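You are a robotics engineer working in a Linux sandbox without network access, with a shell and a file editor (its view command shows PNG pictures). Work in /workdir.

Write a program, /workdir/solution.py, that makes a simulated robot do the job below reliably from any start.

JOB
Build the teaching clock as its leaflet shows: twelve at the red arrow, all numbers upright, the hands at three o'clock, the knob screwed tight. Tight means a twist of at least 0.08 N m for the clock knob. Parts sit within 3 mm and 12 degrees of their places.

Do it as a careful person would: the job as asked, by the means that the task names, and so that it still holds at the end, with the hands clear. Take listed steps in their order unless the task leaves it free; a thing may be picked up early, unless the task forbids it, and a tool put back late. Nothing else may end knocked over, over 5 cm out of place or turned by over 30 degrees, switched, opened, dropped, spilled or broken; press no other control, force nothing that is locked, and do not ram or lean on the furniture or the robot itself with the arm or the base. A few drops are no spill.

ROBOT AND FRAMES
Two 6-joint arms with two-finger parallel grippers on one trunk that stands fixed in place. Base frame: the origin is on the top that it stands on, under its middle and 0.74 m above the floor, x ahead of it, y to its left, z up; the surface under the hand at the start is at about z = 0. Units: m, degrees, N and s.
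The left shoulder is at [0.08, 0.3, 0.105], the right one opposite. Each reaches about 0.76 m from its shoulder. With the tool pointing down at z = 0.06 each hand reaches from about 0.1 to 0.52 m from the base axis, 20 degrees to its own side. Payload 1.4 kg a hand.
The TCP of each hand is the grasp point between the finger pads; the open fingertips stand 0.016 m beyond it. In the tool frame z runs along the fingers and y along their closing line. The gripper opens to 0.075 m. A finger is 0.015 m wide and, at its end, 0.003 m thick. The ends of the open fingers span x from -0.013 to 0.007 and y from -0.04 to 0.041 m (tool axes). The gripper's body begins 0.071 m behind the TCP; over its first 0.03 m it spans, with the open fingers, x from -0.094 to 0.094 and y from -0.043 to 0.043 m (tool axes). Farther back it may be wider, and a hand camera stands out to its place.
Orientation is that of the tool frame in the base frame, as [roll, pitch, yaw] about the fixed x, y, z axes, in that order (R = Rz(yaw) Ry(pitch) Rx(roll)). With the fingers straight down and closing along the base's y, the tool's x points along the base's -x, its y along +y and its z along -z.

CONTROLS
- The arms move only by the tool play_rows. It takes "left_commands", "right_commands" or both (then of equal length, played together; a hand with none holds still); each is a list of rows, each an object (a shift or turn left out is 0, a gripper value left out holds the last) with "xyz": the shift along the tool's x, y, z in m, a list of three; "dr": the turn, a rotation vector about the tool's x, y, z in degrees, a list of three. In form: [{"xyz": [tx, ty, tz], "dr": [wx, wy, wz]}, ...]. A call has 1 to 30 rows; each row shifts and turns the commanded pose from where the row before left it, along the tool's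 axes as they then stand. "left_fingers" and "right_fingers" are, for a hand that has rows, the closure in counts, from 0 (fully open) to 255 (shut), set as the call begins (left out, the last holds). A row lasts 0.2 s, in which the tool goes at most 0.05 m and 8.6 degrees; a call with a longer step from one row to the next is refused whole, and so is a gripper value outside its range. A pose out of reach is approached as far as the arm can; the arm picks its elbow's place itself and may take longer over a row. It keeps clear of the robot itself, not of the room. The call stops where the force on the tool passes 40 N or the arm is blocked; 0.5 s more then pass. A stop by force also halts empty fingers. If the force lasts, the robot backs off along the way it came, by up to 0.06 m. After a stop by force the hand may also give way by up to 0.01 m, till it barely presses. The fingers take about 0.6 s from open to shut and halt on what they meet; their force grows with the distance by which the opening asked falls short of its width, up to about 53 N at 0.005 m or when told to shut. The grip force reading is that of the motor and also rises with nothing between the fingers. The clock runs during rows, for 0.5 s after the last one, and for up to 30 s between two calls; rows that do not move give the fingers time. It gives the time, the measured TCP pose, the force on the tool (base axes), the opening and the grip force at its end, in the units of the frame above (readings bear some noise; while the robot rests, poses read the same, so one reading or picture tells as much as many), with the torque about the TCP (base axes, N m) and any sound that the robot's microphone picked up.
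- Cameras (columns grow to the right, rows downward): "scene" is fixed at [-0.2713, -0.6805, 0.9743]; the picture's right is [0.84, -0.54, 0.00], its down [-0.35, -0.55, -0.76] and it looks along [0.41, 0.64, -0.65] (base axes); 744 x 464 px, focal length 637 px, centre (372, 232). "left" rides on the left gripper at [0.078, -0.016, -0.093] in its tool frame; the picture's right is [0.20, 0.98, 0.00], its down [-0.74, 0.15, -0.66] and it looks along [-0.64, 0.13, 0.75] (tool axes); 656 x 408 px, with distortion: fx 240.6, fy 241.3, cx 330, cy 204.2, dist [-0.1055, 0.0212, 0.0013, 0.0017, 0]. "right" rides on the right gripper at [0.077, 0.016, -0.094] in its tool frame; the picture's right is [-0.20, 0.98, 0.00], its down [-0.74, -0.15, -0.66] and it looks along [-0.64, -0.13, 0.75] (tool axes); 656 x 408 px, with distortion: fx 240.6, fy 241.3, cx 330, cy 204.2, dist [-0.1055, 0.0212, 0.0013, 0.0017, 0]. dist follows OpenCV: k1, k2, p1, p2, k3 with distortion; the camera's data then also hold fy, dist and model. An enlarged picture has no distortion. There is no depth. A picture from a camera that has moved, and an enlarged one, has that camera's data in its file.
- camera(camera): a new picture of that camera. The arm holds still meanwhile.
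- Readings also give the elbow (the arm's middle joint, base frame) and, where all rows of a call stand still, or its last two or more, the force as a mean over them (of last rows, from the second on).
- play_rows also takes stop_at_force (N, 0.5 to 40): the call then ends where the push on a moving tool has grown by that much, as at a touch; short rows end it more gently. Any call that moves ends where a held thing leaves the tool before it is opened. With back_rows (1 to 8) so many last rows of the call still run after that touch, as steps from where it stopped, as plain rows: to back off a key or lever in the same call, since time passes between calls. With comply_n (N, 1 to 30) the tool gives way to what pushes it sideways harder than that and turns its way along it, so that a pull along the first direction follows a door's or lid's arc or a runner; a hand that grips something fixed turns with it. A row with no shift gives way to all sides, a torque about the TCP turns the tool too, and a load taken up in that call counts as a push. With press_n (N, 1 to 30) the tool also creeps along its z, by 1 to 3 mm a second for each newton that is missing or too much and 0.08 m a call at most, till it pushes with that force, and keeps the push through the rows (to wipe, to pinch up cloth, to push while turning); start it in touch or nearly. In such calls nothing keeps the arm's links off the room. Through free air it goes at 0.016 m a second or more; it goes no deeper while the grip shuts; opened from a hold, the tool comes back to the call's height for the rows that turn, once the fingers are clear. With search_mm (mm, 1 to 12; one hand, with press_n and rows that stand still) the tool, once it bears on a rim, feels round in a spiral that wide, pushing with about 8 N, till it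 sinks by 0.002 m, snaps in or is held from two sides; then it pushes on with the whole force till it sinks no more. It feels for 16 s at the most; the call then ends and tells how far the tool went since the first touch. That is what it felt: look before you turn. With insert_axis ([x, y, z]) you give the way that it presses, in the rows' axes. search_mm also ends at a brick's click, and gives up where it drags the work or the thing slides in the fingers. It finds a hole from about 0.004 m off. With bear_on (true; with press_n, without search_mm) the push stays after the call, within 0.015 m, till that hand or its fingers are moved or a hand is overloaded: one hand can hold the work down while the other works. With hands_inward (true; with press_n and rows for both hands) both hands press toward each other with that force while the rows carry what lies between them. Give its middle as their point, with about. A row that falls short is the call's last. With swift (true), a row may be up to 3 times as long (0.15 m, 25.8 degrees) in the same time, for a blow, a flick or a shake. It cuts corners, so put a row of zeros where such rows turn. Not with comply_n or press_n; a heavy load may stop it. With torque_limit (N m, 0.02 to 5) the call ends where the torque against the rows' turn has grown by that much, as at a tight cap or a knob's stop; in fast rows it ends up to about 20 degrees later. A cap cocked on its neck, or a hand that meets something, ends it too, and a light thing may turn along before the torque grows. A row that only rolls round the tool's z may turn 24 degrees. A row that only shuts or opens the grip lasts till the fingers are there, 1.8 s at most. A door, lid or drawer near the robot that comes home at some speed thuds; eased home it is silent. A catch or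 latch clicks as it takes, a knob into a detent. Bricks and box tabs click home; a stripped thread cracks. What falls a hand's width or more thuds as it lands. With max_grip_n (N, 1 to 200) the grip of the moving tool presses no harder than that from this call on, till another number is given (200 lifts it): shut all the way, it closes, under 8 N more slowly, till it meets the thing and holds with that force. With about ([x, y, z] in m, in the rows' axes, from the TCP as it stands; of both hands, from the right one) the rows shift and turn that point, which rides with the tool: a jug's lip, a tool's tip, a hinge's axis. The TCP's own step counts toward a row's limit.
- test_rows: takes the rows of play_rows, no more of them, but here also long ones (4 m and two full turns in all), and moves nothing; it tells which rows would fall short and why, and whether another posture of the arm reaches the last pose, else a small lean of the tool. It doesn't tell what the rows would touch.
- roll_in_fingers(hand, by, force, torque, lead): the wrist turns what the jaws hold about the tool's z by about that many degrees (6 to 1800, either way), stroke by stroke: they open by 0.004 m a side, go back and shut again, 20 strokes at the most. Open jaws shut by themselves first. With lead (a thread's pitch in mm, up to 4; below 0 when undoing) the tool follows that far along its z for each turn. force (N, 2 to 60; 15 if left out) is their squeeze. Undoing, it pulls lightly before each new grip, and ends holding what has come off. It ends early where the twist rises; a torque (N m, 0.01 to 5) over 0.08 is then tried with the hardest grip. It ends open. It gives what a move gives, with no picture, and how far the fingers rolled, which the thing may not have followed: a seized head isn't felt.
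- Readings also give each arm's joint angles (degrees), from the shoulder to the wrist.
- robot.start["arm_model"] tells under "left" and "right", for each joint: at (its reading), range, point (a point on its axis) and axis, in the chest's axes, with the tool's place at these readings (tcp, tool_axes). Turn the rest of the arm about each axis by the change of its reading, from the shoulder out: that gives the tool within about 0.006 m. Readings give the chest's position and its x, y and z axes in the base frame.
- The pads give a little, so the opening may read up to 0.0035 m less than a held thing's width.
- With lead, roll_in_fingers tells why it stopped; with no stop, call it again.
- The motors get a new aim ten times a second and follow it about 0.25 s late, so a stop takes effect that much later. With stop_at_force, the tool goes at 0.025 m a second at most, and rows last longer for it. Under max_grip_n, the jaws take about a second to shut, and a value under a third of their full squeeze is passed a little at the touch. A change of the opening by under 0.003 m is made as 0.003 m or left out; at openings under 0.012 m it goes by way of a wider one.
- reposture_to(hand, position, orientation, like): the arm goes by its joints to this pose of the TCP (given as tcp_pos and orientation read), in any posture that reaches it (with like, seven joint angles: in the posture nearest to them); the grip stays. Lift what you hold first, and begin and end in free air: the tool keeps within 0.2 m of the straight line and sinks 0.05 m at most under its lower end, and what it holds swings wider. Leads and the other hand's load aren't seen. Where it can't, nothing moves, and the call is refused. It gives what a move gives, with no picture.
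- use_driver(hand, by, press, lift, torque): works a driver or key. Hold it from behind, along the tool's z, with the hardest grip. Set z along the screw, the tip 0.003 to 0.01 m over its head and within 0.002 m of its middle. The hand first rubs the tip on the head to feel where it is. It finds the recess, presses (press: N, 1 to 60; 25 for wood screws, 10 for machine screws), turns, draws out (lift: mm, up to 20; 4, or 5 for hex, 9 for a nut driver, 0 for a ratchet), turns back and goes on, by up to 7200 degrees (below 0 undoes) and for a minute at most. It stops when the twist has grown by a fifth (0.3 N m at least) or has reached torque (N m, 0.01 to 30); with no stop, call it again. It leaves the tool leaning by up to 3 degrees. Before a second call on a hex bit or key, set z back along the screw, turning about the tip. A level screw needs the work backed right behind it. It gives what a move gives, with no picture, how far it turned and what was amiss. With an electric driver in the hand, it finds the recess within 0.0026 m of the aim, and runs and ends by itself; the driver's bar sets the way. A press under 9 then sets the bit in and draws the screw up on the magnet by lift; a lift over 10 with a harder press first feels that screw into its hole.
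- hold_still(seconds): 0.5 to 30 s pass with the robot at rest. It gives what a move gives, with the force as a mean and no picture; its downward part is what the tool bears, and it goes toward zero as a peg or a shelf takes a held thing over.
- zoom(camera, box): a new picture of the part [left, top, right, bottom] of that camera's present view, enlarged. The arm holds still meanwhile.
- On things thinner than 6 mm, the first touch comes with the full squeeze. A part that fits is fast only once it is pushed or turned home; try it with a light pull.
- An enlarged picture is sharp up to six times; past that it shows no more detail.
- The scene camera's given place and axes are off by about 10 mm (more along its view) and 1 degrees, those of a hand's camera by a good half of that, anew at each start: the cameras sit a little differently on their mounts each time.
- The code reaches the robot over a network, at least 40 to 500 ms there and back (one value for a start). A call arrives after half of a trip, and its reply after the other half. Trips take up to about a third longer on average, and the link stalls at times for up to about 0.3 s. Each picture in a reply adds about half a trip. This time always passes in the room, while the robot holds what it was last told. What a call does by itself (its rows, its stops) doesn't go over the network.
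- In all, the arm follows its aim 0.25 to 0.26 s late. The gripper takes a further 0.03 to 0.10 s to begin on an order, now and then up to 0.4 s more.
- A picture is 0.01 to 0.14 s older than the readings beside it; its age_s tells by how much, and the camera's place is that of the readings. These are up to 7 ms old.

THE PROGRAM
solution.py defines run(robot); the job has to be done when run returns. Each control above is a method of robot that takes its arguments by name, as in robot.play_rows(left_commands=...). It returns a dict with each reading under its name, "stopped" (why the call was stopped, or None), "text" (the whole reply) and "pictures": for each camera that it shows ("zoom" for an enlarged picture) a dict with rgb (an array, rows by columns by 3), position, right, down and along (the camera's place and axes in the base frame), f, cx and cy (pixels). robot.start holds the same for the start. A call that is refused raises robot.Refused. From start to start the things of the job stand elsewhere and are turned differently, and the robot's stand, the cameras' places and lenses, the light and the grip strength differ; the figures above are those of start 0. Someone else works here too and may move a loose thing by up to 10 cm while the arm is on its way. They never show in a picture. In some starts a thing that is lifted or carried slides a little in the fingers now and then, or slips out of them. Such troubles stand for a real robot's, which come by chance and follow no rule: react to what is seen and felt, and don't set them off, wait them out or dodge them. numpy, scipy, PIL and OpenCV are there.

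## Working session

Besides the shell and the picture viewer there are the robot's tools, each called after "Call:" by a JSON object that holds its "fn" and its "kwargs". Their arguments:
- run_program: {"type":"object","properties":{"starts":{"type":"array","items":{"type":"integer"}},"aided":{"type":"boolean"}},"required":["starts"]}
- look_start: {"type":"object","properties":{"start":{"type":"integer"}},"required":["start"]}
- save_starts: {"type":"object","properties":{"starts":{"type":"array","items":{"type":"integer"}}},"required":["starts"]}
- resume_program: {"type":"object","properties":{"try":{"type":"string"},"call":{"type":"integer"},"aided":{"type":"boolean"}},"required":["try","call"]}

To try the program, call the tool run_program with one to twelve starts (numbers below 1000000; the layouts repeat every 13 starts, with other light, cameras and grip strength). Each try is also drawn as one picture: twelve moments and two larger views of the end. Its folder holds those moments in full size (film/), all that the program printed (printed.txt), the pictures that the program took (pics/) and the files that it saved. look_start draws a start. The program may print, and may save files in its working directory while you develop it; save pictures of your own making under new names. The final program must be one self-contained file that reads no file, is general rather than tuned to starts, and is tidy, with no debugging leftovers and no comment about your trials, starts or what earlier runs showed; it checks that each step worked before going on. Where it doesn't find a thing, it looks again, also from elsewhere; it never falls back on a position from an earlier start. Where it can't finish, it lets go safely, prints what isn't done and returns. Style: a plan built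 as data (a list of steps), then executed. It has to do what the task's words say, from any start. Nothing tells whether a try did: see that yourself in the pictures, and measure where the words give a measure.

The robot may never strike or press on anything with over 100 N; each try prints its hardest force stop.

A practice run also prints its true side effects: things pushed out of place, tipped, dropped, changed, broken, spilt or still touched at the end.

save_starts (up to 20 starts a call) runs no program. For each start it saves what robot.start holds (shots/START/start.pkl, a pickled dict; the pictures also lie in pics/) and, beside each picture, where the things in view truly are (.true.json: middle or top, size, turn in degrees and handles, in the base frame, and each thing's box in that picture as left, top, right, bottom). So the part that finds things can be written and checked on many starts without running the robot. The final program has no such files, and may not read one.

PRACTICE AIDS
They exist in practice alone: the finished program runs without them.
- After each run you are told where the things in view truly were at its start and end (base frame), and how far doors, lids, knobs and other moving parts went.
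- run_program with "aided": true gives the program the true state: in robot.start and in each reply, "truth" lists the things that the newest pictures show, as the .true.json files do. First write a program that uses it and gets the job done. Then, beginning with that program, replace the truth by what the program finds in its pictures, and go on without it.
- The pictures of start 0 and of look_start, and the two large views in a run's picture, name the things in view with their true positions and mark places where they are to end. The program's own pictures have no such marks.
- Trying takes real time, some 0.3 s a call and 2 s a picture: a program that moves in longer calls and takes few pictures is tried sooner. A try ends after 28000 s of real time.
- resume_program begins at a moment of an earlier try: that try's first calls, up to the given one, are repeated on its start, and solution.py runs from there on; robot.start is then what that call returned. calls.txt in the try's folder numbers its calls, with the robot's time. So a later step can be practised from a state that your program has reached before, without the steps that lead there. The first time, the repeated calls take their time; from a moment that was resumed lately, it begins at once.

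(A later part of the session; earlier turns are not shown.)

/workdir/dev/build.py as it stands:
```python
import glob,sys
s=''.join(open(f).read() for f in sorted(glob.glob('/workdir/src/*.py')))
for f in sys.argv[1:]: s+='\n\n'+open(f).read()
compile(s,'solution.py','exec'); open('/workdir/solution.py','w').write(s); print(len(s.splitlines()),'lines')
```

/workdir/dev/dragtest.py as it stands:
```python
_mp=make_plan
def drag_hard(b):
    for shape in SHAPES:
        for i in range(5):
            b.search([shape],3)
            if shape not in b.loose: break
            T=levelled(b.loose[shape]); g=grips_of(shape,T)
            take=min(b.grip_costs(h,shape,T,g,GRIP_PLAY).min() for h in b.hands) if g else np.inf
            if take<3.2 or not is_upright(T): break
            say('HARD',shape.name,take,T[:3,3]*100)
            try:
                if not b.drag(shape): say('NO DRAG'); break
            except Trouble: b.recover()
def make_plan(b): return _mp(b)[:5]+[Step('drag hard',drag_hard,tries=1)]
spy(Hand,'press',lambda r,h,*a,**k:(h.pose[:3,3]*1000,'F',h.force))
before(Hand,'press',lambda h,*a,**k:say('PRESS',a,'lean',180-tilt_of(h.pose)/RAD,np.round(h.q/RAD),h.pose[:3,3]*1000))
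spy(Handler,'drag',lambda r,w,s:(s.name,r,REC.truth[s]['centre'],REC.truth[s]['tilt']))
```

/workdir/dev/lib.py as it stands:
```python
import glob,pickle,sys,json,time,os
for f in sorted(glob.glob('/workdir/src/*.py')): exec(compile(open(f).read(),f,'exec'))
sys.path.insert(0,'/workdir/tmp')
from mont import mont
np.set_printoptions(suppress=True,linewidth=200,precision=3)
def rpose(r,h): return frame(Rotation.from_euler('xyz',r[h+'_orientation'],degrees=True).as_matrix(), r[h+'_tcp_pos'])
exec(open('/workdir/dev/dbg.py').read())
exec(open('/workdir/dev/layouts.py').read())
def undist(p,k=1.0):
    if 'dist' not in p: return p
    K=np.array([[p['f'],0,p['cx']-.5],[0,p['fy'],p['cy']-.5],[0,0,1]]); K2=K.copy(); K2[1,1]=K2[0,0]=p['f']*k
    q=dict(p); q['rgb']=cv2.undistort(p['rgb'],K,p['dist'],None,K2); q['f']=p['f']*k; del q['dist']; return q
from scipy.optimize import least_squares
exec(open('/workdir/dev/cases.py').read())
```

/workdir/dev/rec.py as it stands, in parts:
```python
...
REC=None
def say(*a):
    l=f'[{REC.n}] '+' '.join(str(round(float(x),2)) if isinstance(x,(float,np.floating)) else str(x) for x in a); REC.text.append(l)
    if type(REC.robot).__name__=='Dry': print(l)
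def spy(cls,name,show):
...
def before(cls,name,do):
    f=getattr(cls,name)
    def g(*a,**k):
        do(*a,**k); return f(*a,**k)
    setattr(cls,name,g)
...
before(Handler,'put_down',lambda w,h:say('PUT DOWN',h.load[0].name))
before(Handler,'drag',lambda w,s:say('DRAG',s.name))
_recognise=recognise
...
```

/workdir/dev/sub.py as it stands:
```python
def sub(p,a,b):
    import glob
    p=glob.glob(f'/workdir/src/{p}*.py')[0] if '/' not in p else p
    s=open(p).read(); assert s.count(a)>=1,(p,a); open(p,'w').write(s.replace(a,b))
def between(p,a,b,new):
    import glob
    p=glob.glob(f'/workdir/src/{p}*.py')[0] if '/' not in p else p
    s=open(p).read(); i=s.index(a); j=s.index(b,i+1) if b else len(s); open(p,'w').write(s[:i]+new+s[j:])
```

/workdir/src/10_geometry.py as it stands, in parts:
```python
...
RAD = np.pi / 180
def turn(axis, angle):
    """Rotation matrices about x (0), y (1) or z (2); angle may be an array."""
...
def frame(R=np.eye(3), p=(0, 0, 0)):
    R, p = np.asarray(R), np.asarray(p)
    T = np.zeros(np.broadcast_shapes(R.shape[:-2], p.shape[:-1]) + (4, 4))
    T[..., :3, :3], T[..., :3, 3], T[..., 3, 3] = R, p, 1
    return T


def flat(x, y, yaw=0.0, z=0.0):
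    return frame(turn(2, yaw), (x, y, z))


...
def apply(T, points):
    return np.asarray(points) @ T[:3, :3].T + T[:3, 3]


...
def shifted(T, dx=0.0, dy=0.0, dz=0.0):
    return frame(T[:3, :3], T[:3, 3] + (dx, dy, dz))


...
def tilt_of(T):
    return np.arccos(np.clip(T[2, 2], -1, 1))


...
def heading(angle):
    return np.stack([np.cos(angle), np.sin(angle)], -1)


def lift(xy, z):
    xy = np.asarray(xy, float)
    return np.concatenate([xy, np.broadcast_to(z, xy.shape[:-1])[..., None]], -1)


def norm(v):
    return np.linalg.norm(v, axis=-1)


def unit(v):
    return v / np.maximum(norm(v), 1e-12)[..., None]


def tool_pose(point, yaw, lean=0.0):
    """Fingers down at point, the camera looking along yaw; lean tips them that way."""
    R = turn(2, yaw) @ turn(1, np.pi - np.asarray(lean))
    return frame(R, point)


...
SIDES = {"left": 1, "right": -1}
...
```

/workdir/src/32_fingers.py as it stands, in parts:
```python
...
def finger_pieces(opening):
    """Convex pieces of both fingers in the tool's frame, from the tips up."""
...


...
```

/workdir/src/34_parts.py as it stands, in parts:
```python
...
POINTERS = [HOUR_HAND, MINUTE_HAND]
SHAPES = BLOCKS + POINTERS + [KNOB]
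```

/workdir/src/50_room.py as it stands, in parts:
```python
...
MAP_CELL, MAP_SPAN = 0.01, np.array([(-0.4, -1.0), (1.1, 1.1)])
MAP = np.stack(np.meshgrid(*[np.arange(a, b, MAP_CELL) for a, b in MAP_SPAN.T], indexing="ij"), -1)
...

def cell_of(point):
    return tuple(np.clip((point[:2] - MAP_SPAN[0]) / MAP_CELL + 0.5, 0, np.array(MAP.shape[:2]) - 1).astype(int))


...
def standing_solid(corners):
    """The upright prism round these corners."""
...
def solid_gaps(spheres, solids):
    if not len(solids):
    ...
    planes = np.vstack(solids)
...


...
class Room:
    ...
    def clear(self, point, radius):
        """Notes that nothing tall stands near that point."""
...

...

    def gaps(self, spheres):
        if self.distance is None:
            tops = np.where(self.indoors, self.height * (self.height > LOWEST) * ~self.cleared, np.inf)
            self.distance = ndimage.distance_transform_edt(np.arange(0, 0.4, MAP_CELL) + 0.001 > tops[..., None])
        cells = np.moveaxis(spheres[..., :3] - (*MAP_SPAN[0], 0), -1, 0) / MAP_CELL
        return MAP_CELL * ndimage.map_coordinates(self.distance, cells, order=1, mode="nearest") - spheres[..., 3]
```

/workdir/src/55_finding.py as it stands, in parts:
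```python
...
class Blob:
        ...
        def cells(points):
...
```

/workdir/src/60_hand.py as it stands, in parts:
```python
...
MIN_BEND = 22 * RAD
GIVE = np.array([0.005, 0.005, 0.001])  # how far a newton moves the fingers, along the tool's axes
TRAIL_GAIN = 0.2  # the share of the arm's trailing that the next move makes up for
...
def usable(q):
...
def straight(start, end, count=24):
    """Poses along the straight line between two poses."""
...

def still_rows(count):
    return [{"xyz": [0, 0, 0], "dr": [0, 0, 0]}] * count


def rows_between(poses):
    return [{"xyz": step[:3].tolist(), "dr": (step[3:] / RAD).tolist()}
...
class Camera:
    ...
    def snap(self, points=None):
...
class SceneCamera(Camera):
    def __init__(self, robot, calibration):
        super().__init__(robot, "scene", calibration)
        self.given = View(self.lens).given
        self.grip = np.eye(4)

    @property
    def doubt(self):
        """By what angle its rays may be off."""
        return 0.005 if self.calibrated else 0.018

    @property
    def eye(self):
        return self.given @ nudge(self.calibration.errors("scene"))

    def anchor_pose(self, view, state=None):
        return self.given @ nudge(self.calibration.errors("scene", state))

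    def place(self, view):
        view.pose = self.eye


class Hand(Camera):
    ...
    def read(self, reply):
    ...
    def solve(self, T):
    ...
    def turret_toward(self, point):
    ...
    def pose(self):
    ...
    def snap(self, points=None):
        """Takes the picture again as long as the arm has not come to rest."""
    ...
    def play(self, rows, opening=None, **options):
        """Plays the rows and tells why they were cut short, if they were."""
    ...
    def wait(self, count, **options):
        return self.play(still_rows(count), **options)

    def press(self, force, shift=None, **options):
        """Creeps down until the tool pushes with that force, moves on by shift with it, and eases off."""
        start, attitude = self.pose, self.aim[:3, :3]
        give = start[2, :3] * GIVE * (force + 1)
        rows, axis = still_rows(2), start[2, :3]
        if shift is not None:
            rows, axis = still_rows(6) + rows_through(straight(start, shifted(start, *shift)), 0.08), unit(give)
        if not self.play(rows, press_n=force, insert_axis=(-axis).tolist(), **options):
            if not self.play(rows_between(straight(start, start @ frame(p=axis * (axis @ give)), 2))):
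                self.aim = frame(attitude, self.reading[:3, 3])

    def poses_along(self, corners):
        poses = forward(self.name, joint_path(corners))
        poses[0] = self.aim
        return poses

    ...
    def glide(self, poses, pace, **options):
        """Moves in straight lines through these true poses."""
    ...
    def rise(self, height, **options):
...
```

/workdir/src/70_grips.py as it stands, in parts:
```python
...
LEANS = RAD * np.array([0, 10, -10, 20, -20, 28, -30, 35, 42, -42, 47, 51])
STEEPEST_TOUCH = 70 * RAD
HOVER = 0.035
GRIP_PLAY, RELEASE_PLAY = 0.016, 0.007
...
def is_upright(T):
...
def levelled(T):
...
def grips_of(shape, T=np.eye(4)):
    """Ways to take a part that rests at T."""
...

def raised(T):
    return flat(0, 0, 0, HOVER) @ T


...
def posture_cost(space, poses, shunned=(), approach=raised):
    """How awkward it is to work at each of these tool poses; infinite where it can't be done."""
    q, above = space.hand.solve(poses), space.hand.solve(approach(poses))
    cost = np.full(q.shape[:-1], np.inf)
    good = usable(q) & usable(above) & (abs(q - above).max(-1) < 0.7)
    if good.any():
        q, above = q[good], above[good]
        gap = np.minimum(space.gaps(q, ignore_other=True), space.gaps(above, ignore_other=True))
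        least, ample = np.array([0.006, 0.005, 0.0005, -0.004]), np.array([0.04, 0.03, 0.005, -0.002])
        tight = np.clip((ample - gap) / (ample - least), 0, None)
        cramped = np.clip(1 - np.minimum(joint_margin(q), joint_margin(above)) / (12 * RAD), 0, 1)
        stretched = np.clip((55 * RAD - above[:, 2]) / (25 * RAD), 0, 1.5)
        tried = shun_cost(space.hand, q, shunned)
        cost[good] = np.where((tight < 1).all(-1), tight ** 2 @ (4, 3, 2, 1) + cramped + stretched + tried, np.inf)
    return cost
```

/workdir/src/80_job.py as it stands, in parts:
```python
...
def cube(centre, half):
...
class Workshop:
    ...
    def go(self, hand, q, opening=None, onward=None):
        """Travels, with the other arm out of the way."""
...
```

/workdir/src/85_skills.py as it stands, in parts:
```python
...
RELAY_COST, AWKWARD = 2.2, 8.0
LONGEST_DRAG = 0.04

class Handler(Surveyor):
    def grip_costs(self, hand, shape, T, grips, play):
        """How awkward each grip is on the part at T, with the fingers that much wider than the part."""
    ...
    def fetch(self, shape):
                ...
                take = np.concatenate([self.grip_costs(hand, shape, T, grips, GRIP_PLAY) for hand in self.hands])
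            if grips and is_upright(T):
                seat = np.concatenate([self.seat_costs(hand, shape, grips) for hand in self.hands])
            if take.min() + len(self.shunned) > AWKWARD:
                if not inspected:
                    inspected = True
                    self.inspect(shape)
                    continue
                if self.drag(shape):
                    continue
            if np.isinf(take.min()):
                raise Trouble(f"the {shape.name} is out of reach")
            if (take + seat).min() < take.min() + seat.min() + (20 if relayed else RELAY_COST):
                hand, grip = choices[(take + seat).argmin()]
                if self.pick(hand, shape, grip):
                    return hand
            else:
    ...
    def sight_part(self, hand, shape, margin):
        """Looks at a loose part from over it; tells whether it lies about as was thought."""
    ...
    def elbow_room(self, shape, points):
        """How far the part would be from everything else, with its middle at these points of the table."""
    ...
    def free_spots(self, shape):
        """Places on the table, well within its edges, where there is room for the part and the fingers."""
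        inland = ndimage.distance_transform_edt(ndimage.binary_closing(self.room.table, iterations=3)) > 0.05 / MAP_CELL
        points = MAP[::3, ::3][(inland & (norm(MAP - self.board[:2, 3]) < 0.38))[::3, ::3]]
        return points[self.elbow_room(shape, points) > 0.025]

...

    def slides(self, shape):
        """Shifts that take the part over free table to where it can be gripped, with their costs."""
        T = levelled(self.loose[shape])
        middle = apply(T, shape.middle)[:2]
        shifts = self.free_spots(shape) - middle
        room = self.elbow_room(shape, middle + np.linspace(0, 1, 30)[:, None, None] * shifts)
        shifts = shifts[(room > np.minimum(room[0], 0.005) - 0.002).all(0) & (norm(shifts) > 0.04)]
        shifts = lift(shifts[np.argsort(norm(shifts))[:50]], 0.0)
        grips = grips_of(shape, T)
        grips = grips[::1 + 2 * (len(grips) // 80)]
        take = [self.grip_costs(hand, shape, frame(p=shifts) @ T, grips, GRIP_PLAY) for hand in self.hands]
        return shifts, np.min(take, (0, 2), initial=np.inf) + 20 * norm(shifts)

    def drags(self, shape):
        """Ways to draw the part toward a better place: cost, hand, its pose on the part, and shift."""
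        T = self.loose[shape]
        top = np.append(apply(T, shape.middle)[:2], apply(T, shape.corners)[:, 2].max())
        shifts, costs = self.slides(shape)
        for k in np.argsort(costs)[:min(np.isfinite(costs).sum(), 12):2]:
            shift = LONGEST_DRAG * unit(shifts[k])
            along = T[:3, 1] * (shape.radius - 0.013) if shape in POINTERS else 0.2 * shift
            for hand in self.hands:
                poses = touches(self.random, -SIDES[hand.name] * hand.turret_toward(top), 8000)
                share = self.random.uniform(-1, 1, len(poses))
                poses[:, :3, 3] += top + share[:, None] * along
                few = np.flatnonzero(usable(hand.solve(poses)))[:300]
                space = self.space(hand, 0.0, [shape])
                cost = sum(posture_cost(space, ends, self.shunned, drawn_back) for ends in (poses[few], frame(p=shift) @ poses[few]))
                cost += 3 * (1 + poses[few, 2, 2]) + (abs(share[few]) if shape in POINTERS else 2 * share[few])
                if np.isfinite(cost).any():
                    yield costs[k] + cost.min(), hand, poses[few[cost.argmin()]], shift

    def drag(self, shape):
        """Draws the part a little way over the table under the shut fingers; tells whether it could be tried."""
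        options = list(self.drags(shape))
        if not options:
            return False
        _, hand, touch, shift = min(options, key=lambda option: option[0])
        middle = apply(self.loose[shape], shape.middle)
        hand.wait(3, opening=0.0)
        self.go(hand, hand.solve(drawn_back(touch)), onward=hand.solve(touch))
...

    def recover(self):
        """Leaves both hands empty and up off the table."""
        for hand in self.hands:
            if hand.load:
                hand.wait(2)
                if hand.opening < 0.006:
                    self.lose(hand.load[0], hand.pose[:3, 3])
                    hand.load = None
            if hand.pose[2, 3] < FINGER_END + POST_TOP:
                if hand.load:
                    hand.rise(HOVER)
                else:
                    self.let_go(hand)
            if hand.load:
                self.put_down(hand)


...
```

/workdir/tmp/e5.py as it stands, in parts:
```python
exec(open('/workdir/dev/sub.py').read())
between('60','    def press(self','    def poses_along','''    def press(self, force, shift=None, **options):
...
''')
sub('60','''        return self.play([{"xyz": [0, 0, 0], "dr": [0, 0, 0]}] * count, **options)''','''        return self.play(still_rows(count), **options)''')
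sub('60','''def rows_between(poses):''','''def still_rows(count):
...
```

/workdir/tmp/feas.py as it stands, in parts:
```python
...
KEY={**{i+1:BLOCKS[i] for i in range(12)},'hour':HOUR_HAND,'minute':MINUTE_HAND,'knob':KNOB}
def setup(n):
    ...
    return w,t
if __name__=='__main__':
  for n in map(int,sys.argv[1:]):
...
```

Call:
{"fn": "run_program", "kwargs": {"starts": [4], "aided": true}}

```text
start 4: the program ran to its end; ended at 181 s after 116 calls; force stops 0; side effects: none; picture: runs/022_start4/film.png
truly, at the start (base frame, m): clock board middle [0.418, 0.078, 0.025], turned -24.0 degrees; number one block middle [0.63, -0.259, 0.013], turned -97.0 degrees; number two block middle [0.175, -0.255, 0.013], turned 113.0 degrees; number three block middle [0.645, 0.157, 0.013], turned -144.0 degrees; number four block middle [0.213, -0.18, 0.013], turned 104.0 degrees; number five block middle [0.446, -0.179, 0.013], turned 61.0 degrees; number six block middle [0.701, 0.043, 0.013], turned 147.0 degrees; number seven block middle [0.098, -0.142, 0.013], turned 161.0 degrees; number eight block middle [0.664, -0.082, 0.013], turned 74.0 degrees; number nine block middle [0.214, 0.017, 0.013], turned -150.0 degrees; number ten block middle [0.326, -0.173, 0.013], turned 106.0 degrees; number eleven block middle [0.025, -0.144, 0.013], turned -113.0 degrees; number twelve block middle [0.088, 0.024, 0.013], turned 45.0 degrees; hour hand middle [0.211, -0.071, 0.005], turned -177.0 degrees; minute hand middle [0.779, 0.078, 0.005], turned 13.0 degrees; clock knob middle [0.214, 0.196, 0.008], turned -13.0 degrees
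truly, at the end (base frame, m): clock board middle [0.417, 0.078, 0.025], turned -24.0 degrees; number one block middle [0.62, -0.25, 0.014], turned -151.0 degrees; number two block middle [0.175, -0.255, 0.013], turned 113.0 degrees; number three block middle [0.63, 0.146, 0.015], turned -130.0 degrees; number four block middle [0.213, -0.18, 0.013], turned 104.0 degrees; number five block middle [0.446, -0.179, 0.013], turned 61.0 degrees; number six block middle [0.688, 0.028, 0.013], turned 133.0 degrees; number eight block middle [0.644, -0.093, 0.014], turned 116.0 degrees; number nine block middle [0.214, 0.017, 0.013], turned -150.0 degrees; number ten block middle [0.326, -0.173, 0.013], turned 106.0 degrees; number twelve block middle [0.088, 0.024, 0.013], turned 45.0 degrees; minute hand middle [0.779, 0.078, 0.005], turned 13.0 degrees; clock knob middle [0.214, 0.196, 0.008], turned -13.0 degrees; long wall middle [0.91, -0.077, 0.041], turned 0.0 degrees; long divider middle [0.91, -0.035, 0.041], turned 0.0 degrees; long slotted rest middle [0.91, -0.035, 0.01], turned 0.0 degrees
116 calls 70 pics 28 cpu; []
```

```bash
cd /workdir; sed -n '/STEP drag hard/,$p' runs/022_start4/trace.txt | grep -v "follow\|DRAG" | cut -c1-170
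```

```text
[70] STEP drag hard clock 87.8 cpu 14.3
[70] HARD block 1 4.4 [ 63.4 -26.   -0.3]
[73] note block 1 err [ 5.3  0.8 -3.6] yaw 1 tilt 0 0
[74] glide right miss [ 0.3  0.8 -0.2] [0.  0.1 0.1] F [-6.4 -1.9  0.4]
[76] note block 1 err [ 5.6 -1.2 -3.4] yaw 0 tilt 0 0
[77] glide right miss [-0.2  0.2  0.9] [ 0.1  0.1 -0. ] F [ 1.  -0.1  1.7]
[77] PRESS (2, array([-0.,  0.,  0.])) lean 49.07 [ 12.  37.  95.   0. 100. -81.] [ 632.3 -262.2   38.5]
[79] press [ 579.2 -247.6   10.9] F [-0.7 -0.2 -2.7]
[80] glide right miss [1.3 0.5 1. ] [-0.  -0.1  0.2] F [ 4.5  0.2 -1.8]
[81] recognise red [ 62.4 -25. ] ('block 1', 1.53, 0.81)
[81] note block 1 err [ 3.6  0.3 -4.2] yaw 128 tilt 90 90
[81] drag block 1 True [0.62, -0.25, 0.014] 90
[81] HARD block 3 inf [65.3 15.6 -0.4]
[84] note block 3 err [ 7.3  0.8 -2.1] yaw 0 tilt 0 0
[85] glide right miss [0.8 0.2 2. ] [-0.1 -0.2 -0. ] F [-10.7  -6.9   0.5]
[86] note block 3 err [ 5.9  2.  -2.1] yaw 0 tilt 0 0
[87] glide right miss [ 0.7 -1.  -0.3] [-0.2  0.  -0. ] F [ 7.9  5.5 -1.1]
[87] PRESS (2, array([-0., -0.,  0.])) lean 65.0 [34. 76. 32.  7. 86. 79.] [644.2 149.5  35.8]
[89] press [619.  109.1  12.2] F [-0.4  1.1  1.6]
[90] glide right miss [ -0.9  -5.5 -12.1] [ 0.4 -0.3 -0.5] F [ 6.   3.1 -0.8]
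[91] recognise yellow [63.6 14.8] ('block 3', 1.58, 0.96)
[91] note block 3 err [ 8.5  2.2 -2. ] yaw 1 tilt 90 90
[91] drag block 3 True [0.63, 0.146, 0.015] 90
[91] HARD block 6 inf [70.8  4.1 -0.4]
[95] note block 6 err [ 5.7 -0.6 -2.8] yaw -1 tilt 0 0
[96] glide right miss [-1.  -2.7 -4.2] [ 0.1 -0.  -0.2] F [-8.3 -4.3  0.2]
[98] note block 6 err [ 7.7 -4.3 -3.3] yaw -2 tilt 0 0
[99] glide right miss [ 0.  -1.4 -1.3] [ 0.4 -0.4 -0.1] F [3.4 1.1 1.2]
[99] PRESS (2, array([-0., -0.,  0.])) lean 59.4 [ 31.  70.  41.  13. 115. 103.] [702.7  38.6  34.6]
[101] press [656.9  16.    9.6] F [-0.3  0.3 -1.4]
[102] glide right miss [-4.1 -1.1 -8.9] [-0.4  0.5  0.2] F [ 4.4  3.  -1.4]
[103] recognise purple [69.6  3.1] ('block 6', 1.66, 0.98)
[103] note block 6 err [3.2 1.3 0.2] yaw 179 tilt 90 90
[103] drag block 6 True [0.688, 0.028, 0.013] 90
[103] HARD block 8 5.22 [67.1 -8.5 -0.4]
[107] note block 8 err [ 6.  -1.5 -3.8] yaw -1 tilt 0 0
[107] recognise blue [94.1  7.6] None
[108] glide right miss [-3.1 -0.4 -2.1] [-0.1 -0.1  0. ] F [-5.2 -3.  -0.4]
[110] note block 8 err [ 4.8  1.6 -3.9] yaw -1 tilt 1 0
[111] glide right miss [-1.4 -0.3 -1.5] [-0.1 -0.1  0.1] F [-3.7 -2.2 -0.8]
[111] PRESS (2, array([-0., -0.,  0.])) lean 40.36 [ 24.  56.  54.  30.  89. -88.] [666.5 -82.1  37. ]
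[113] press [615.5 -91.5  20.7] F [-4.4 -2.3 -1. ]
[114] glide right miss [-0.9  1.3 -0.2] [ 0.  -0.   0.1] F [ 4.8  1.6 -0.3]
[116] recognise orange [64.8 -9.1] ('block 8', 1.55, 0.99)
[116] note block 8 err [ 4.9  1.  -2.4] yaw -51 tilt 90 90
[116] drag block 8 True [0.644, -0.093, 0.014] 90
[116] HARD minute hand inf [79.2  5.  -0.4]
[116] drag minute hand False [0.779, 0.078, 0.005] 0
```

```bash
cd /workdir; cp dev/dragtest.py dev/drag2.py; cat >> dev/drag2.py <<'E'
CUR=[None]
before(Handler,'drag',lambda w,s:CUR.__setitem__(0,s))
def press(h,force,shift=None):
    shape=CUR[0]; t0=dict(REC.truth[shape]); p0=h.pose; d=unit(shift); give=h.pose[2,:3]*GIVE
    say('PRESS lean',180-tilt_of(h.pose)/RAD,np.round(h.q/RAD),'tip-mid',(apply(h.pose,(-0.002,0,0.016))-apply(BUILDER.loose[shape],shape.middle))*1000,'d',d)
    aim=h.aim; tot=np.zeros(3)
    for mv in [p0[2,:3]*-0.004]+[-give*0.7]*3+[p0[:3,:3].T@d*0.008]*4:
        tot=tot+mv
        h.play(rows_between(straight(p0,p0@frame(p=mv),3)))
        v=BUILDER.snap(h,cube(apply(h.pose,(0,0,0.02)),0.04)); t=REC.truth[shape]
        say('  cmd',(p0[:3,:3]@tot)@d*1000,(p0[:3,:3]@tot)[2]*1000,'tip',(h.pose-p0)[:3,3]@d*1000,(h.pose-p0)[2,3]*1000,'part',(np.array(t['centre'])-t0['centre'])@d*1000,'tilt',t['tilt'],'F',h.force,'zoom',v.zoom)
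    h.play(rows_between(straight(p0,p0@frame(p=give*2.1+p0[2,:3]*0.006),3))); h.aim=frame(aim[:3,:3],h.reading[:3,3])
Hand.press=press
E
sed -i 's/for i in range(5)/for i in range(1)/' dev/drag2.py; python dev/build.py dev/rec.py dev/drag2.py
```

```text
2874 lines
```

Call:
{"fn": "run_program", "kwargs": {"starts": [4], "aided": true}}

```text
start 4: the program ran to its end; ended at 212 s after 185 calls; force stops 0; side effects: none; picture: runs/023_start4/film.png
truly, at the start (base frame, m): clock board middle [0.418, 0.078, 0.025], turned -24.0 degrees; number one block middle [0.63, -0.259, 0.013], turned -97.0 degrees; number two block middle [0.175, -0.255, 0.013], turned 113.0 degrees; number three block middle [0.645, 0.157, 0.013], turned -144.0 degrees; number four block middle [0.213, -0.18, 0.013], turned 104.0 degrees; number five block middle [0.446, -0.179, 0.013], turned 61.0 degrees; number six block middle [0.701, 0.043, 0.013], turned 147.0 degrees; number seven block middle [0.098, -0.142, 0.013], turned 161.0 degrees; number eight block middle [0.664, -0.082, 0.013], turned 74.0 degrees; number nine block middle [0.214, 0.017, 0.013], turned -150.0 degrees; number ten block middle [0.326, -0.173, 0.013], turned 106.0 degrees; number eleven block middle [0.025, -0.144, 0.013], turned -113.0 degrees; number twelve block middle [0.088, 0.024, 0.013], turned 45.0 degrees; hour hand middle [0.211, -0.071, 0.005], turned -177.0 degrees; minute hand middle [0.779, 0.078, 0.005], turned 13.0 degrees; clock knob middle [0.214, 0.196, 0.008], turned -13.0 degrees
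truly, at the end (base frame, m): clock board middle [0.418, 0.078, 0.025], turned -24.0 degrees; number one block middle [0.63, -0.259, 0.013], turned -97.0 degrees; number two block middle [0.175, -0.255, 0.013], turned 113.0 degrees; number three block middle [0.643, 0.155, 0.013], turned -144.0 degrees; number four block middle [0.213, -0.18, 0.013], turned 104.0 degrees; number five block middle [0.446, -0.179, 0.013], turned 61.0 degrees; number six block middle [0.7, 0.042, 0.013], turned 146.0 degrees; number eight block middle [0.658, -0.086, 0.013], turned 72.0 degrees; number nine block middle [0.214, 0.017, 0.013], turned -150.0 degrees; number ten block middle [0.326, -0.173, 0.013], turned 106.0 degrees; number twelve block middle [0.088, 0.024, 0.013], turned 45.0 degrees; minute hand middle [0.779, 0.078, 0.005], turned 13.0 degrees; clock knob middle [0.214, 0.196, 0.008], turned -13.0 degrees; long wall middle [0.91, -0.077, 0.041], turned 0.0 degrees; long divider middle [0.91, -0.035, 0.041], turned 0.0 degrees; long slotted rest middle [0.91, -0.035, 0.01], turned 0.0 degrees
185 calls 111 pics 28 cpu; []
```

```bash
cd /workdir; sed -n '/STEP drag hard/,$p' runs/023_start4/trace.txt | grep -v "follow\|DRAG\|recogn\|glide" | cut -c1-170
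```

```text
[70] STEP drag hard clock 86.9 cpu 13.91
[70] HARD block 1 4.41 [ 63.5 -26.   -0.3]
[73] note block 1 err [ 5.9  0.4 -4.4] yaw 0 tilt 0 0
[76] note block 1 err [ 6.2 -2.2 -4.1] yaw 0 tilt 0 0
[77] PRESS lean 49.22 [ 12.  37.  95.  -0. 101. -81.] tip-mid [ 8.8  0.4 18.5] d [-0.9  0.4  0. ]
[80]   cmd -0.0 -4.0 tip -1.82 -3.04 part 0.0 tilt 0 F [-0.5 -0.5  2.1] zoom 56
[83]   cmd 1.3 -6.31 tip -2.48 -3.53 part 0.0 tilt 0 F [0.1 0.3 1.7] zoom 58
[86]   cmd 2.61 -8.61 tip -2.66 -3.55 part 0.0 tilt 1 F [ 0.3 -0.5  3. ] zoom 60
[88]   cmd 3.91 -10.92 tip -2.5 -4.15 part 0.0 tilt 1 F [-0.5  1.   2.8] zoom 61
[90]   cmd 11.91 -10.92 tip 3.96 -3.64 part 0.0 tilt 0 F [3.7 1.1 0.7] zoom 62
[92]   cmd 19.91 -10.92 tip 11.15 -3.81 part 0.0 tilt 0 F [3.1 0.4 1.4] zoom 63
[94]   cmd 27.91 -10.92 tip 18.51 -3.61 part 0.0 tilt 0 F [ 3.2 -0.5  1. ] zoom 64
[97]   cmd 35.91 -10.92 tip 27.68 -3.82 part 0.0 tilt 0 F [4.4 0.4 0.6] zoom 66
[101] note block 1 err [ 6.4  0.5 -3.8] yaw 1 tilt 0 0
[101] drag block 1 True [0.63, -0.259, 0.013] 0
[101] HARD block 3 inf [65.4 15.6 -0.4]
[104] note block 3 err [ 5.7  2.  -2.9] yaw 0 tilt 0 0
[106] note block 3 err [ 5.1  2.2 -2.7] yaw 0 tilt 0 0
[107] PRESS lean 65.13 [34. 76. 31.  7. 86. 79.] tip-mid [ 5.5  0.  21.5] d [-0.4 -0.9  0. ]
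[109]   cmd -0.0 -4.0 tip -1.42 -4.64 part 0.0 tilt 0 F [ 5.3  1.8 -0.7] zoom 71
[111]   cmd 0.94 -7.0 tip -2.07 -5.39 part 0.0 tilt 0 F [5.1 3.4 0.3] zoom 72
[113]   cmd 1.89 -10.01 tip -0.91 -6.15 part 0.0 tilt 0 F [-5.7 -3.3  0.8] zoom 73
[115]   cmd 2.83 -13.01 tip -1.08 -6.39 part 0.0 tilt 0 F [2.2 1.8 2.5] zoom 74
[117]   cmd 10.83 -13.01 tip 5.83 -6.1 part 0.0 tilt 0 F [7.7 6.1 0.1] zoom 75
[119]   cmd 18.83 -13.01 tip 12.84 -6.23 part 0.93 tilt 0 F [ 8.4  5.  -0.2] zoom 76
[121]   cmd 26.83 -13.01 tip 21.44 -5.93 part 1.29 tilt 2 F [9.9 7.4 0.2] zoom 77
[123]   cmd 34.83 -13.01 tip 32.62 -15.24 part 2.59 tilt 0 F [ 4.8  3.  -1.6] zoom 78
[126] note block 3 err [ 7.5 -0.3 -1.8] yaw -1 tilt 1 0
[126] drag block 3 True [0.643, 0.155, 0.013] 0
[126] HARD block 6 inf [70.8  4.1 -0.4]
[129] note block 6 err [ 5.3 -0.6 -3.5] yaw -1 tilt 0 0
[131] note block 6 err [ 6.9 -3.7 -3.8] yaw -1 tilt 0 0
[132] PRESS lean 59.09 [ 31.  70.  39.  14. 115. 103.] tip-mid [ 8.7 -0.5 19. ] d [-0.8 -0.5  0. ]
[134]   cmd -0.0 -4.0 tip -1.96 -2.78 part 0.0 tilt 1 F [-0.1 -0.5  0.9] zoom 82
[136]   cmd 1.1 -6.76 tip -3.59 -3.26 part 0.0 tilt 2 F [4.5 3.1 0.9] zoom 83
[138]   cmd 2.19 -9.52 tip -3.0 -3.73 part 0.0 tilt 1 F [5.3 3.1 1.5] zoom 84
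[140]   cmd 3.29 -12.28 tip -3.03 -3.78 part 0.0 tilt 1 F [5.1 3.1 1.8] zoom 85
[142]   cmd 11.29 -12.28 tip 4.33 -3.69 part 0.53 tilt 0 F [7.7 3.8 0.2] zoom 86
[144]   cmd 19.29 -12.28 tip 12.06 -3.77 part 1.38 tilt 0 F [6.1 3.2 0.7] zoom 87
[146]   cmd 27.29 -12.28 tip 19.95 -3.77 part 1.38 tilt 2 F [8.5 5.  1.2] zoom 88
[148]   cmd 35.29 -12.28 tip 28.73 -4.2 part 4.98 tilt 15 F [5.3 3.  1.1] zoom 89
[151] note block 6 err [ 4.8  1.4 -1.4] yaw -2 tilt 0 0
[151] drag block 6 True [0.7, 0.042, 0.013] 0
[151] HARD block 8 5.3 [67.1 -8.5 -0.4]
[155] note block 8 err [ 6.1 -2.3 -4.4] yaw -1 tilt 0 0
[158] note block 8 err [ 5.2  0.5 -4.7] yaw 0 tilt 0 0
[159] PRESS lean 40.25 [ 24.  56.  53.  31.  89. -88.] tip-mid [ 7.4  4.9 18.3] d [-1.  -0.1  0. ]
[162]   cmd -0.0 -4.0 tip -3.25 -2.11 part -0.99 tilt 4 F [4.5 1.8 1.7] zoom 96
[165]   cmd 1.3 -5.87 tip -3.5 -2.1 part -0.99 tilt 3 F [4.4 1.4 1.9] zoom 98
[168]   cmd 2.59 -7.74 tip -3.31 -2.74 part -0.99 tilt 1 F [4.7 2.9 2.8] zoom 100
[171]   cmd 3.89 -9.61 tip -3.31 -2.91 part -0.99 tilt 1 F [5.7 1.8 1.7] zoom 102
[173]   cmd 11.89 -9.61 tip 3.23 -2.67 part 0.0 tilt 0 F [9.9 4.1 0.4] zoom 103
[176]   cmd 19.89 -9.61 tip 11.32 -2.57 part 1.1 tilt 0 F [6.  1.7 1.9] zoom 105
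[179]   cmd 27.89 -9.61 tip 19.28 -2.98 part 2.09 tilt 1 F [4.6 2.1 1.7] zoom 107
[181]   cmd 35.89 -9.61 tip 28.27 -2.88 part 6.28 tilt 17 F [5.9 1.1 1.8] zoom 108
[185] note block 8 err [ 4.8  1.  -3.3] yaw 0 tilt 0 0
[185] drag block 8 True [0.658, -0.086, 0.013] 0
[185] HARD minute hand inf [79.3  5.  -0.4]
[185] drag minute hand False [0.779, 0.078, 0.005] 0
```

```bash
cd /workdir; cat > tmp/e6.py <<'E'
exec(open('/workdir/dev/sub.py').read())
between('60','    def press(self','    def poses_along','''    def press(self, force, **options):
        """Creeps straight down until the tool pushes with that force, and eases off again."""
        start, attitude = self.pose, self.aim[:3, :3]
        up = start[2, :3]
        if not self.wait(2, press_n=force, insert_axis=(-up).tolist(), **options):
            if not self.play(rows_between(straight(start, shifted(start, dz=force * GIVE @ up ** 2), 3))):
                self.aim = frame(attitude, self.reading[:3, 3])

''')
sub('60',"GIVE = np.array([0.005, 0.005, 0.001])","GIVE = np.array([0.004, 0.004, 0.0009])")
sub('60','''        return self.play(still_rows(count), **options)''','''        return self.play([{"xyz": [0, 0, 0], "dr": [0, 0, 0]}] * count, **options)''')
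sub('60','''def still_rows(count):
    return [{"xyz": [0, 0, 0], "dr": [0, 0, 0]}] * count


''','')
between('70','def raised(T)','    cost = np.full(q.shape','''def pushing_poses(random, toward, count):
    """Poses of the shut fingers with their end on the origin, most of them leaning toward that way."""
    lean = random.uniform(0, FLATTEST_PUSH, count)
    poses = tool_pose(np.zeros(3), toward + 0.5 * random.normal(size=count) ** 3, lean)
    poses = poses @ frame(turn(2, random.uniform(-np.pi, np.pi, count)))
    corners = np.vstack(finger_pieces(0.0)[:2])
    end, rest = (corners[part] @ np.swapaxes(poses[:, :3, :3], 1, 2) for part in (corners[:, 2] > 0, corners[:, 2] < 0))
    poses[:, :3, 3] = -lift(end[..., :2].mean(1), end[..., 2].min(1))
    return poses[rest[..., 2].min(1) > end[..., 2].min(1) + 0.005]


def posture_cost(space, poses, shunned=()):
    """How awkward it is to work at each of these tool poses from above; infinite where it can't be done."""
    q, above = space.hand.solve(poses), space.hand.solve(flat(0, 0, 0, HOVER) @ poses)
''')
sub('70',"STEEPEST_TOUCH = 70 * RAD","FLATTEST_PUSH = 68 * RAD")
sub('85',"LONGEST_DRAG = 0.04","PUSH_LENGTH = 0.045")
sub('85',"if self.drag(shape):","if self.push(shape):")
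sub('50','''    def gaps(self, spheres):''','''    @property
    def inland(self):
        """The table, but for its edges and the surroundings of large things."""
        return ndimage.distance_transform_edt(ndimage.binary_closing(self.table, iterations=3)) > 0.05 / MAP_CELL

    def gaps(self, spheres):''')
sub('50','''    return tuple(np.clip((point[:2] - MAP_SPAN[0]) / MAP_CELL + 0.5, 0, np.array(MAP.shape[:2]) - 1).astype(int))''',
'''    cells = np.clip((points[..., :2] - MAP_SPAN[0]) / MAP_CELL + 0.5, 0, np.array(MAP.shape[:2]) - 1).astype(int)
    return cells[..., 0], cells[..., 1]''')
sub('50',"def cell_of(point):","def cell_of(points):")
sub('85','''        inland = ndimage.distance_transform_edt(ndimage.binary_closing(self.room.table, iterations=3)) > 0.05 / MAP_CELL
        points = MAP[::3, ::3][(inland & ''','''        points = MAP[::3, ::3][(self.room.inland & ''')
between('85','    def slides(self','    def recover','''    def slides(self, shape):
        """Directions in which the part can slide over free table to where it can be gripped, with their costs."""
        T = levelled(self.loose[shape])
        directions, lengths = lift(heading(np.arange(24) * 15 * RAD), 0.0), np.arange(31) * 0.01
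        shifts = lengths[:, None, None] * directions
        places = (apply(T, shape.middle) + shifts)[..., :2]
        room = self.elbow_room(shape, places)
        good = (np.minimum.accumulate(room) > np.minimum(room[0], 0.005) - 0.003) & self.room.inland[cell_of(places)]
        good &= ((np.arange(len(lengths)) % 4 == 0) & (lengths > 0))[:, None]
        grips = grips_of(shape, T)
        grips = grips[::5 if len(grips) > 100 else 1]
        cost = np.full(good.shape, np.inf)
        if good.any() and grips:
            take = [self.grip_costs(hand, shape, frame(p=shifts[good]) @ T, grips, GRIP_PLAY) for hand in self.hands]
            cost[good] = np.min(take, (0, 2)) + 25 * norm(shifts[good])
        return [(direction, least) for direction, least in zip(directions, cost.min(0)) if np.isfinite(least)]

    def behind(self, shape, direction, aside):
        """Where the fingers' end goes down to push the part in that direction, so far along its length."""
        T = self.loose[shape]
        pieces = [apply(T, piece) for piece in shape.pieces]
        line = apply(T, shape.middle + (0, aside, 0)) - np.arange(0.08, 0, -0.001)[:, None] * direction
        line[:, 2] = max(np.vstack(pieces)[:, 2].max() - 0.012, T[2, 3] * is_upright(T) + 0.003)
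        return line[np.argmax(solid_gaps(lift(line, 0.01), [standing_solid(piece) for piece in pieces]) < 0)]

    def pushes(self, shape):
        """Ways to push the part toward a better place: cost, hand, its pose, the direction, and where to."""
        middle = apply(self.loose[shape], shape.middle)
        slides = self.slides(shape)
        for hand in self.hands:
            space = self.space(hand, 0.0, [shape])
            attitudes = pushing_poses(self.random, -SIDES[hand.name] * hand.turret_toward(middle), 6000)
            for direction, slide_cost in slides:
                for aside in (0.0, 0.5 * shape.radius)[:1 + (shape in POINTERS)]:
                    poses = frame(p=self.behind(shape, direction, aside)) @ attitudes
                    poses = poses[usable(hand.solve(flat(0, 0, 0, HOVER) @ poses))][:120]
                    ends = np.array([poses, frame(p=PUSH_LENGTH * direction) @ poses])
                    cost = posture_cost(space, ends, self.shunned).sum(0) + 3 * (1 + poses[:, 2, 2]) + 150 * aside
                    if np.isfinite(cost).any():
                        yield slide_cost + cost.min(), hand, poses[cost.argmin()], direction, aside

    def push(self, shape):
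        """Pushes the part a little way over the table with the shut fingers; tells whether it could be tried."""
        options = list(self.pushes(shape))
        if not options:
            return False
        _, hand, pose, direction, aside = min(options, key=lambda option: option[0])
        planned = self.behind(shape, direction, aside)
        hand.wait(3, opening=0.0)
        self.go(hand, hand.solve(shifted(pose, dz=HOVER)), onward=hand.solve(pose))
        self.shunned.append((hand.name, hand.solve(pose)))
        for height, margin in ((0.02, 0.035), (0.0, 0.02)):
            self.sight_part(hand, shape, margin)
            moved = self.behind(shape, direction, aside) - planned if shape in self.loose else np.ones(3)
            if norm(moved) > 0.025:
                return True
            hand.glide([shifted(pose, *moved + (0, 0, height))], 0.08)
        hand.glide([shifted(pose, *moved + PUSH_LENGTH * direction)], 0.1)
        hand.rise(HOVER)
        self.loose[shape] = shifted(self.loose[shape], *(PUSH_LENGTH - 0.007) * direction)
        self.shunned.clear()
        self.sight_part(hand, shape, 0.05)
        return True

''')
sub('/workdir/dev/rec.py',"before(Handler,'drag',lambda w,s:say('DRAG',s.name))","spy(Handler,'push',lambda r,w,s:(s.name,r,REC.truth.get(s,{}).get('centre'),REC.truth.get(s,{}).get('tilt')))")
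s=open('/workdir/dev/dragtest.py').read().replace('b.drag','b.push'); s=s[:s.index("spy(Hand,'press'")]; open('/workdir/dev/dragtest.py','w').write(s)
E
python tmp/e6.py
cat > tmp/feas2.py <<'E'
exec(open('/workdir/tmp/feas.py').read().split("if __name__")[0])
for n,k in ((0,7),(3,'hour'),(4,6),(4,'minute'),(22,2),(22,9),(22,'minute'),(7,5),(7,6),(6,1)):
    w,t=setup(n); w.room.table[:]=True; t0=time.time()
    for s in SHAPES[:SHAPES.index(KEY[k])]: w.loose.pop(s,None)
    o=list(w.pushes(KEY[k]))
    if not o: print(n,k,'none',len(w.slides(KEY[k]))); continue
    c,h,T,d,a=min(o,key=lambda o:o[0]); print(n,k,len(o),round(c,1),h.name,'lean',round(180-tilt_of(T)/RAD),np.round(h.solve(T)/RAD),'dir',d,a,'tip-mid',1000*(apply(T,(-0.002,0,0.016))-apply(w.loose[KEY[k]],KEY[k].middle)),'gaps',w.space(h,0.0,[KEY[k]]).gaps(h.solve(T),True)*1000,round(time.time()-t0,1))
E
python tmp/feas2.py
```

```text
0 7 8 6.5 right lean 33 [77. 40. 80. 29. 80. 52.] dir [0.707 0.707 0.   ] 0.0 tip-mid [-18.875 -18.609   2.963] gaps [872.623   5.56   36.965  13.052] 1.4
3 hour 19 4.0 left lean 21 [-36.  -4. 139.  66.  87. -64.] dir [-0.5    0.866  0.   ] 0.0 tip-mid [ 11.021 -19.656  -0.545] gaps [1367.362   16.455   46.       2.382] 2.3
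4 6 20 7.1 left lean 54 [19. 66. 49. 12. 92. 90.] dir [-0.966  0.259  0.   ] 0.0 tip-mid [26.885 -7.773  2.846] gaps [1353.847  231.07    16.275   12.311] 1.1
4 minute none 4
22 2 10 9.0 right lean 62 [ 19.  76.  33.  11.  68. -91.] dir [-0.966 -0.259  0.   ] 0.0 tip-mid [25.451  6.305  3.822] gaps [876.264 228.887   4.388   8.388] 0.9
22 9 none 9
22 minute 61 1.9 left lean 10 [ 95. -20. 145.  45.  94.  76.] dir [ 0.966 -0.259  0.   ] 0.0 tip-mid [-15.976   4.308  -1.079] gaps [1143.473   30.964   46.       2.51 ] 1.8
7 5 18 1.7 left lean 37 [135. -23. 158.  12. 105. -74.] dir [0.5   0.866 0.   ] 0.0 tip-mid [-11.995 -21.867   1.995] gaps [1110.283   25.834   42.645   12.085] 2.9
7 6 4 4.6 right lean 27 [72. 47. 68. 45. 71. 97.] dir [-0.259 -0.966  0.   ] 0.0 tip-mid [ 6.759 27.214  3.267] gaps [878.738  11.587  19.08   12.757] 0.7
6 1 20 3.0 left lean 21 [ 47.  -7. 139.  69.  87. -62.] dir [0.5   0.866 0.   ] 0.0 tip-mid [-11.316 -19.405   1.955] gaps [1262.808   21.874   36.668   12.382] 2.1
```

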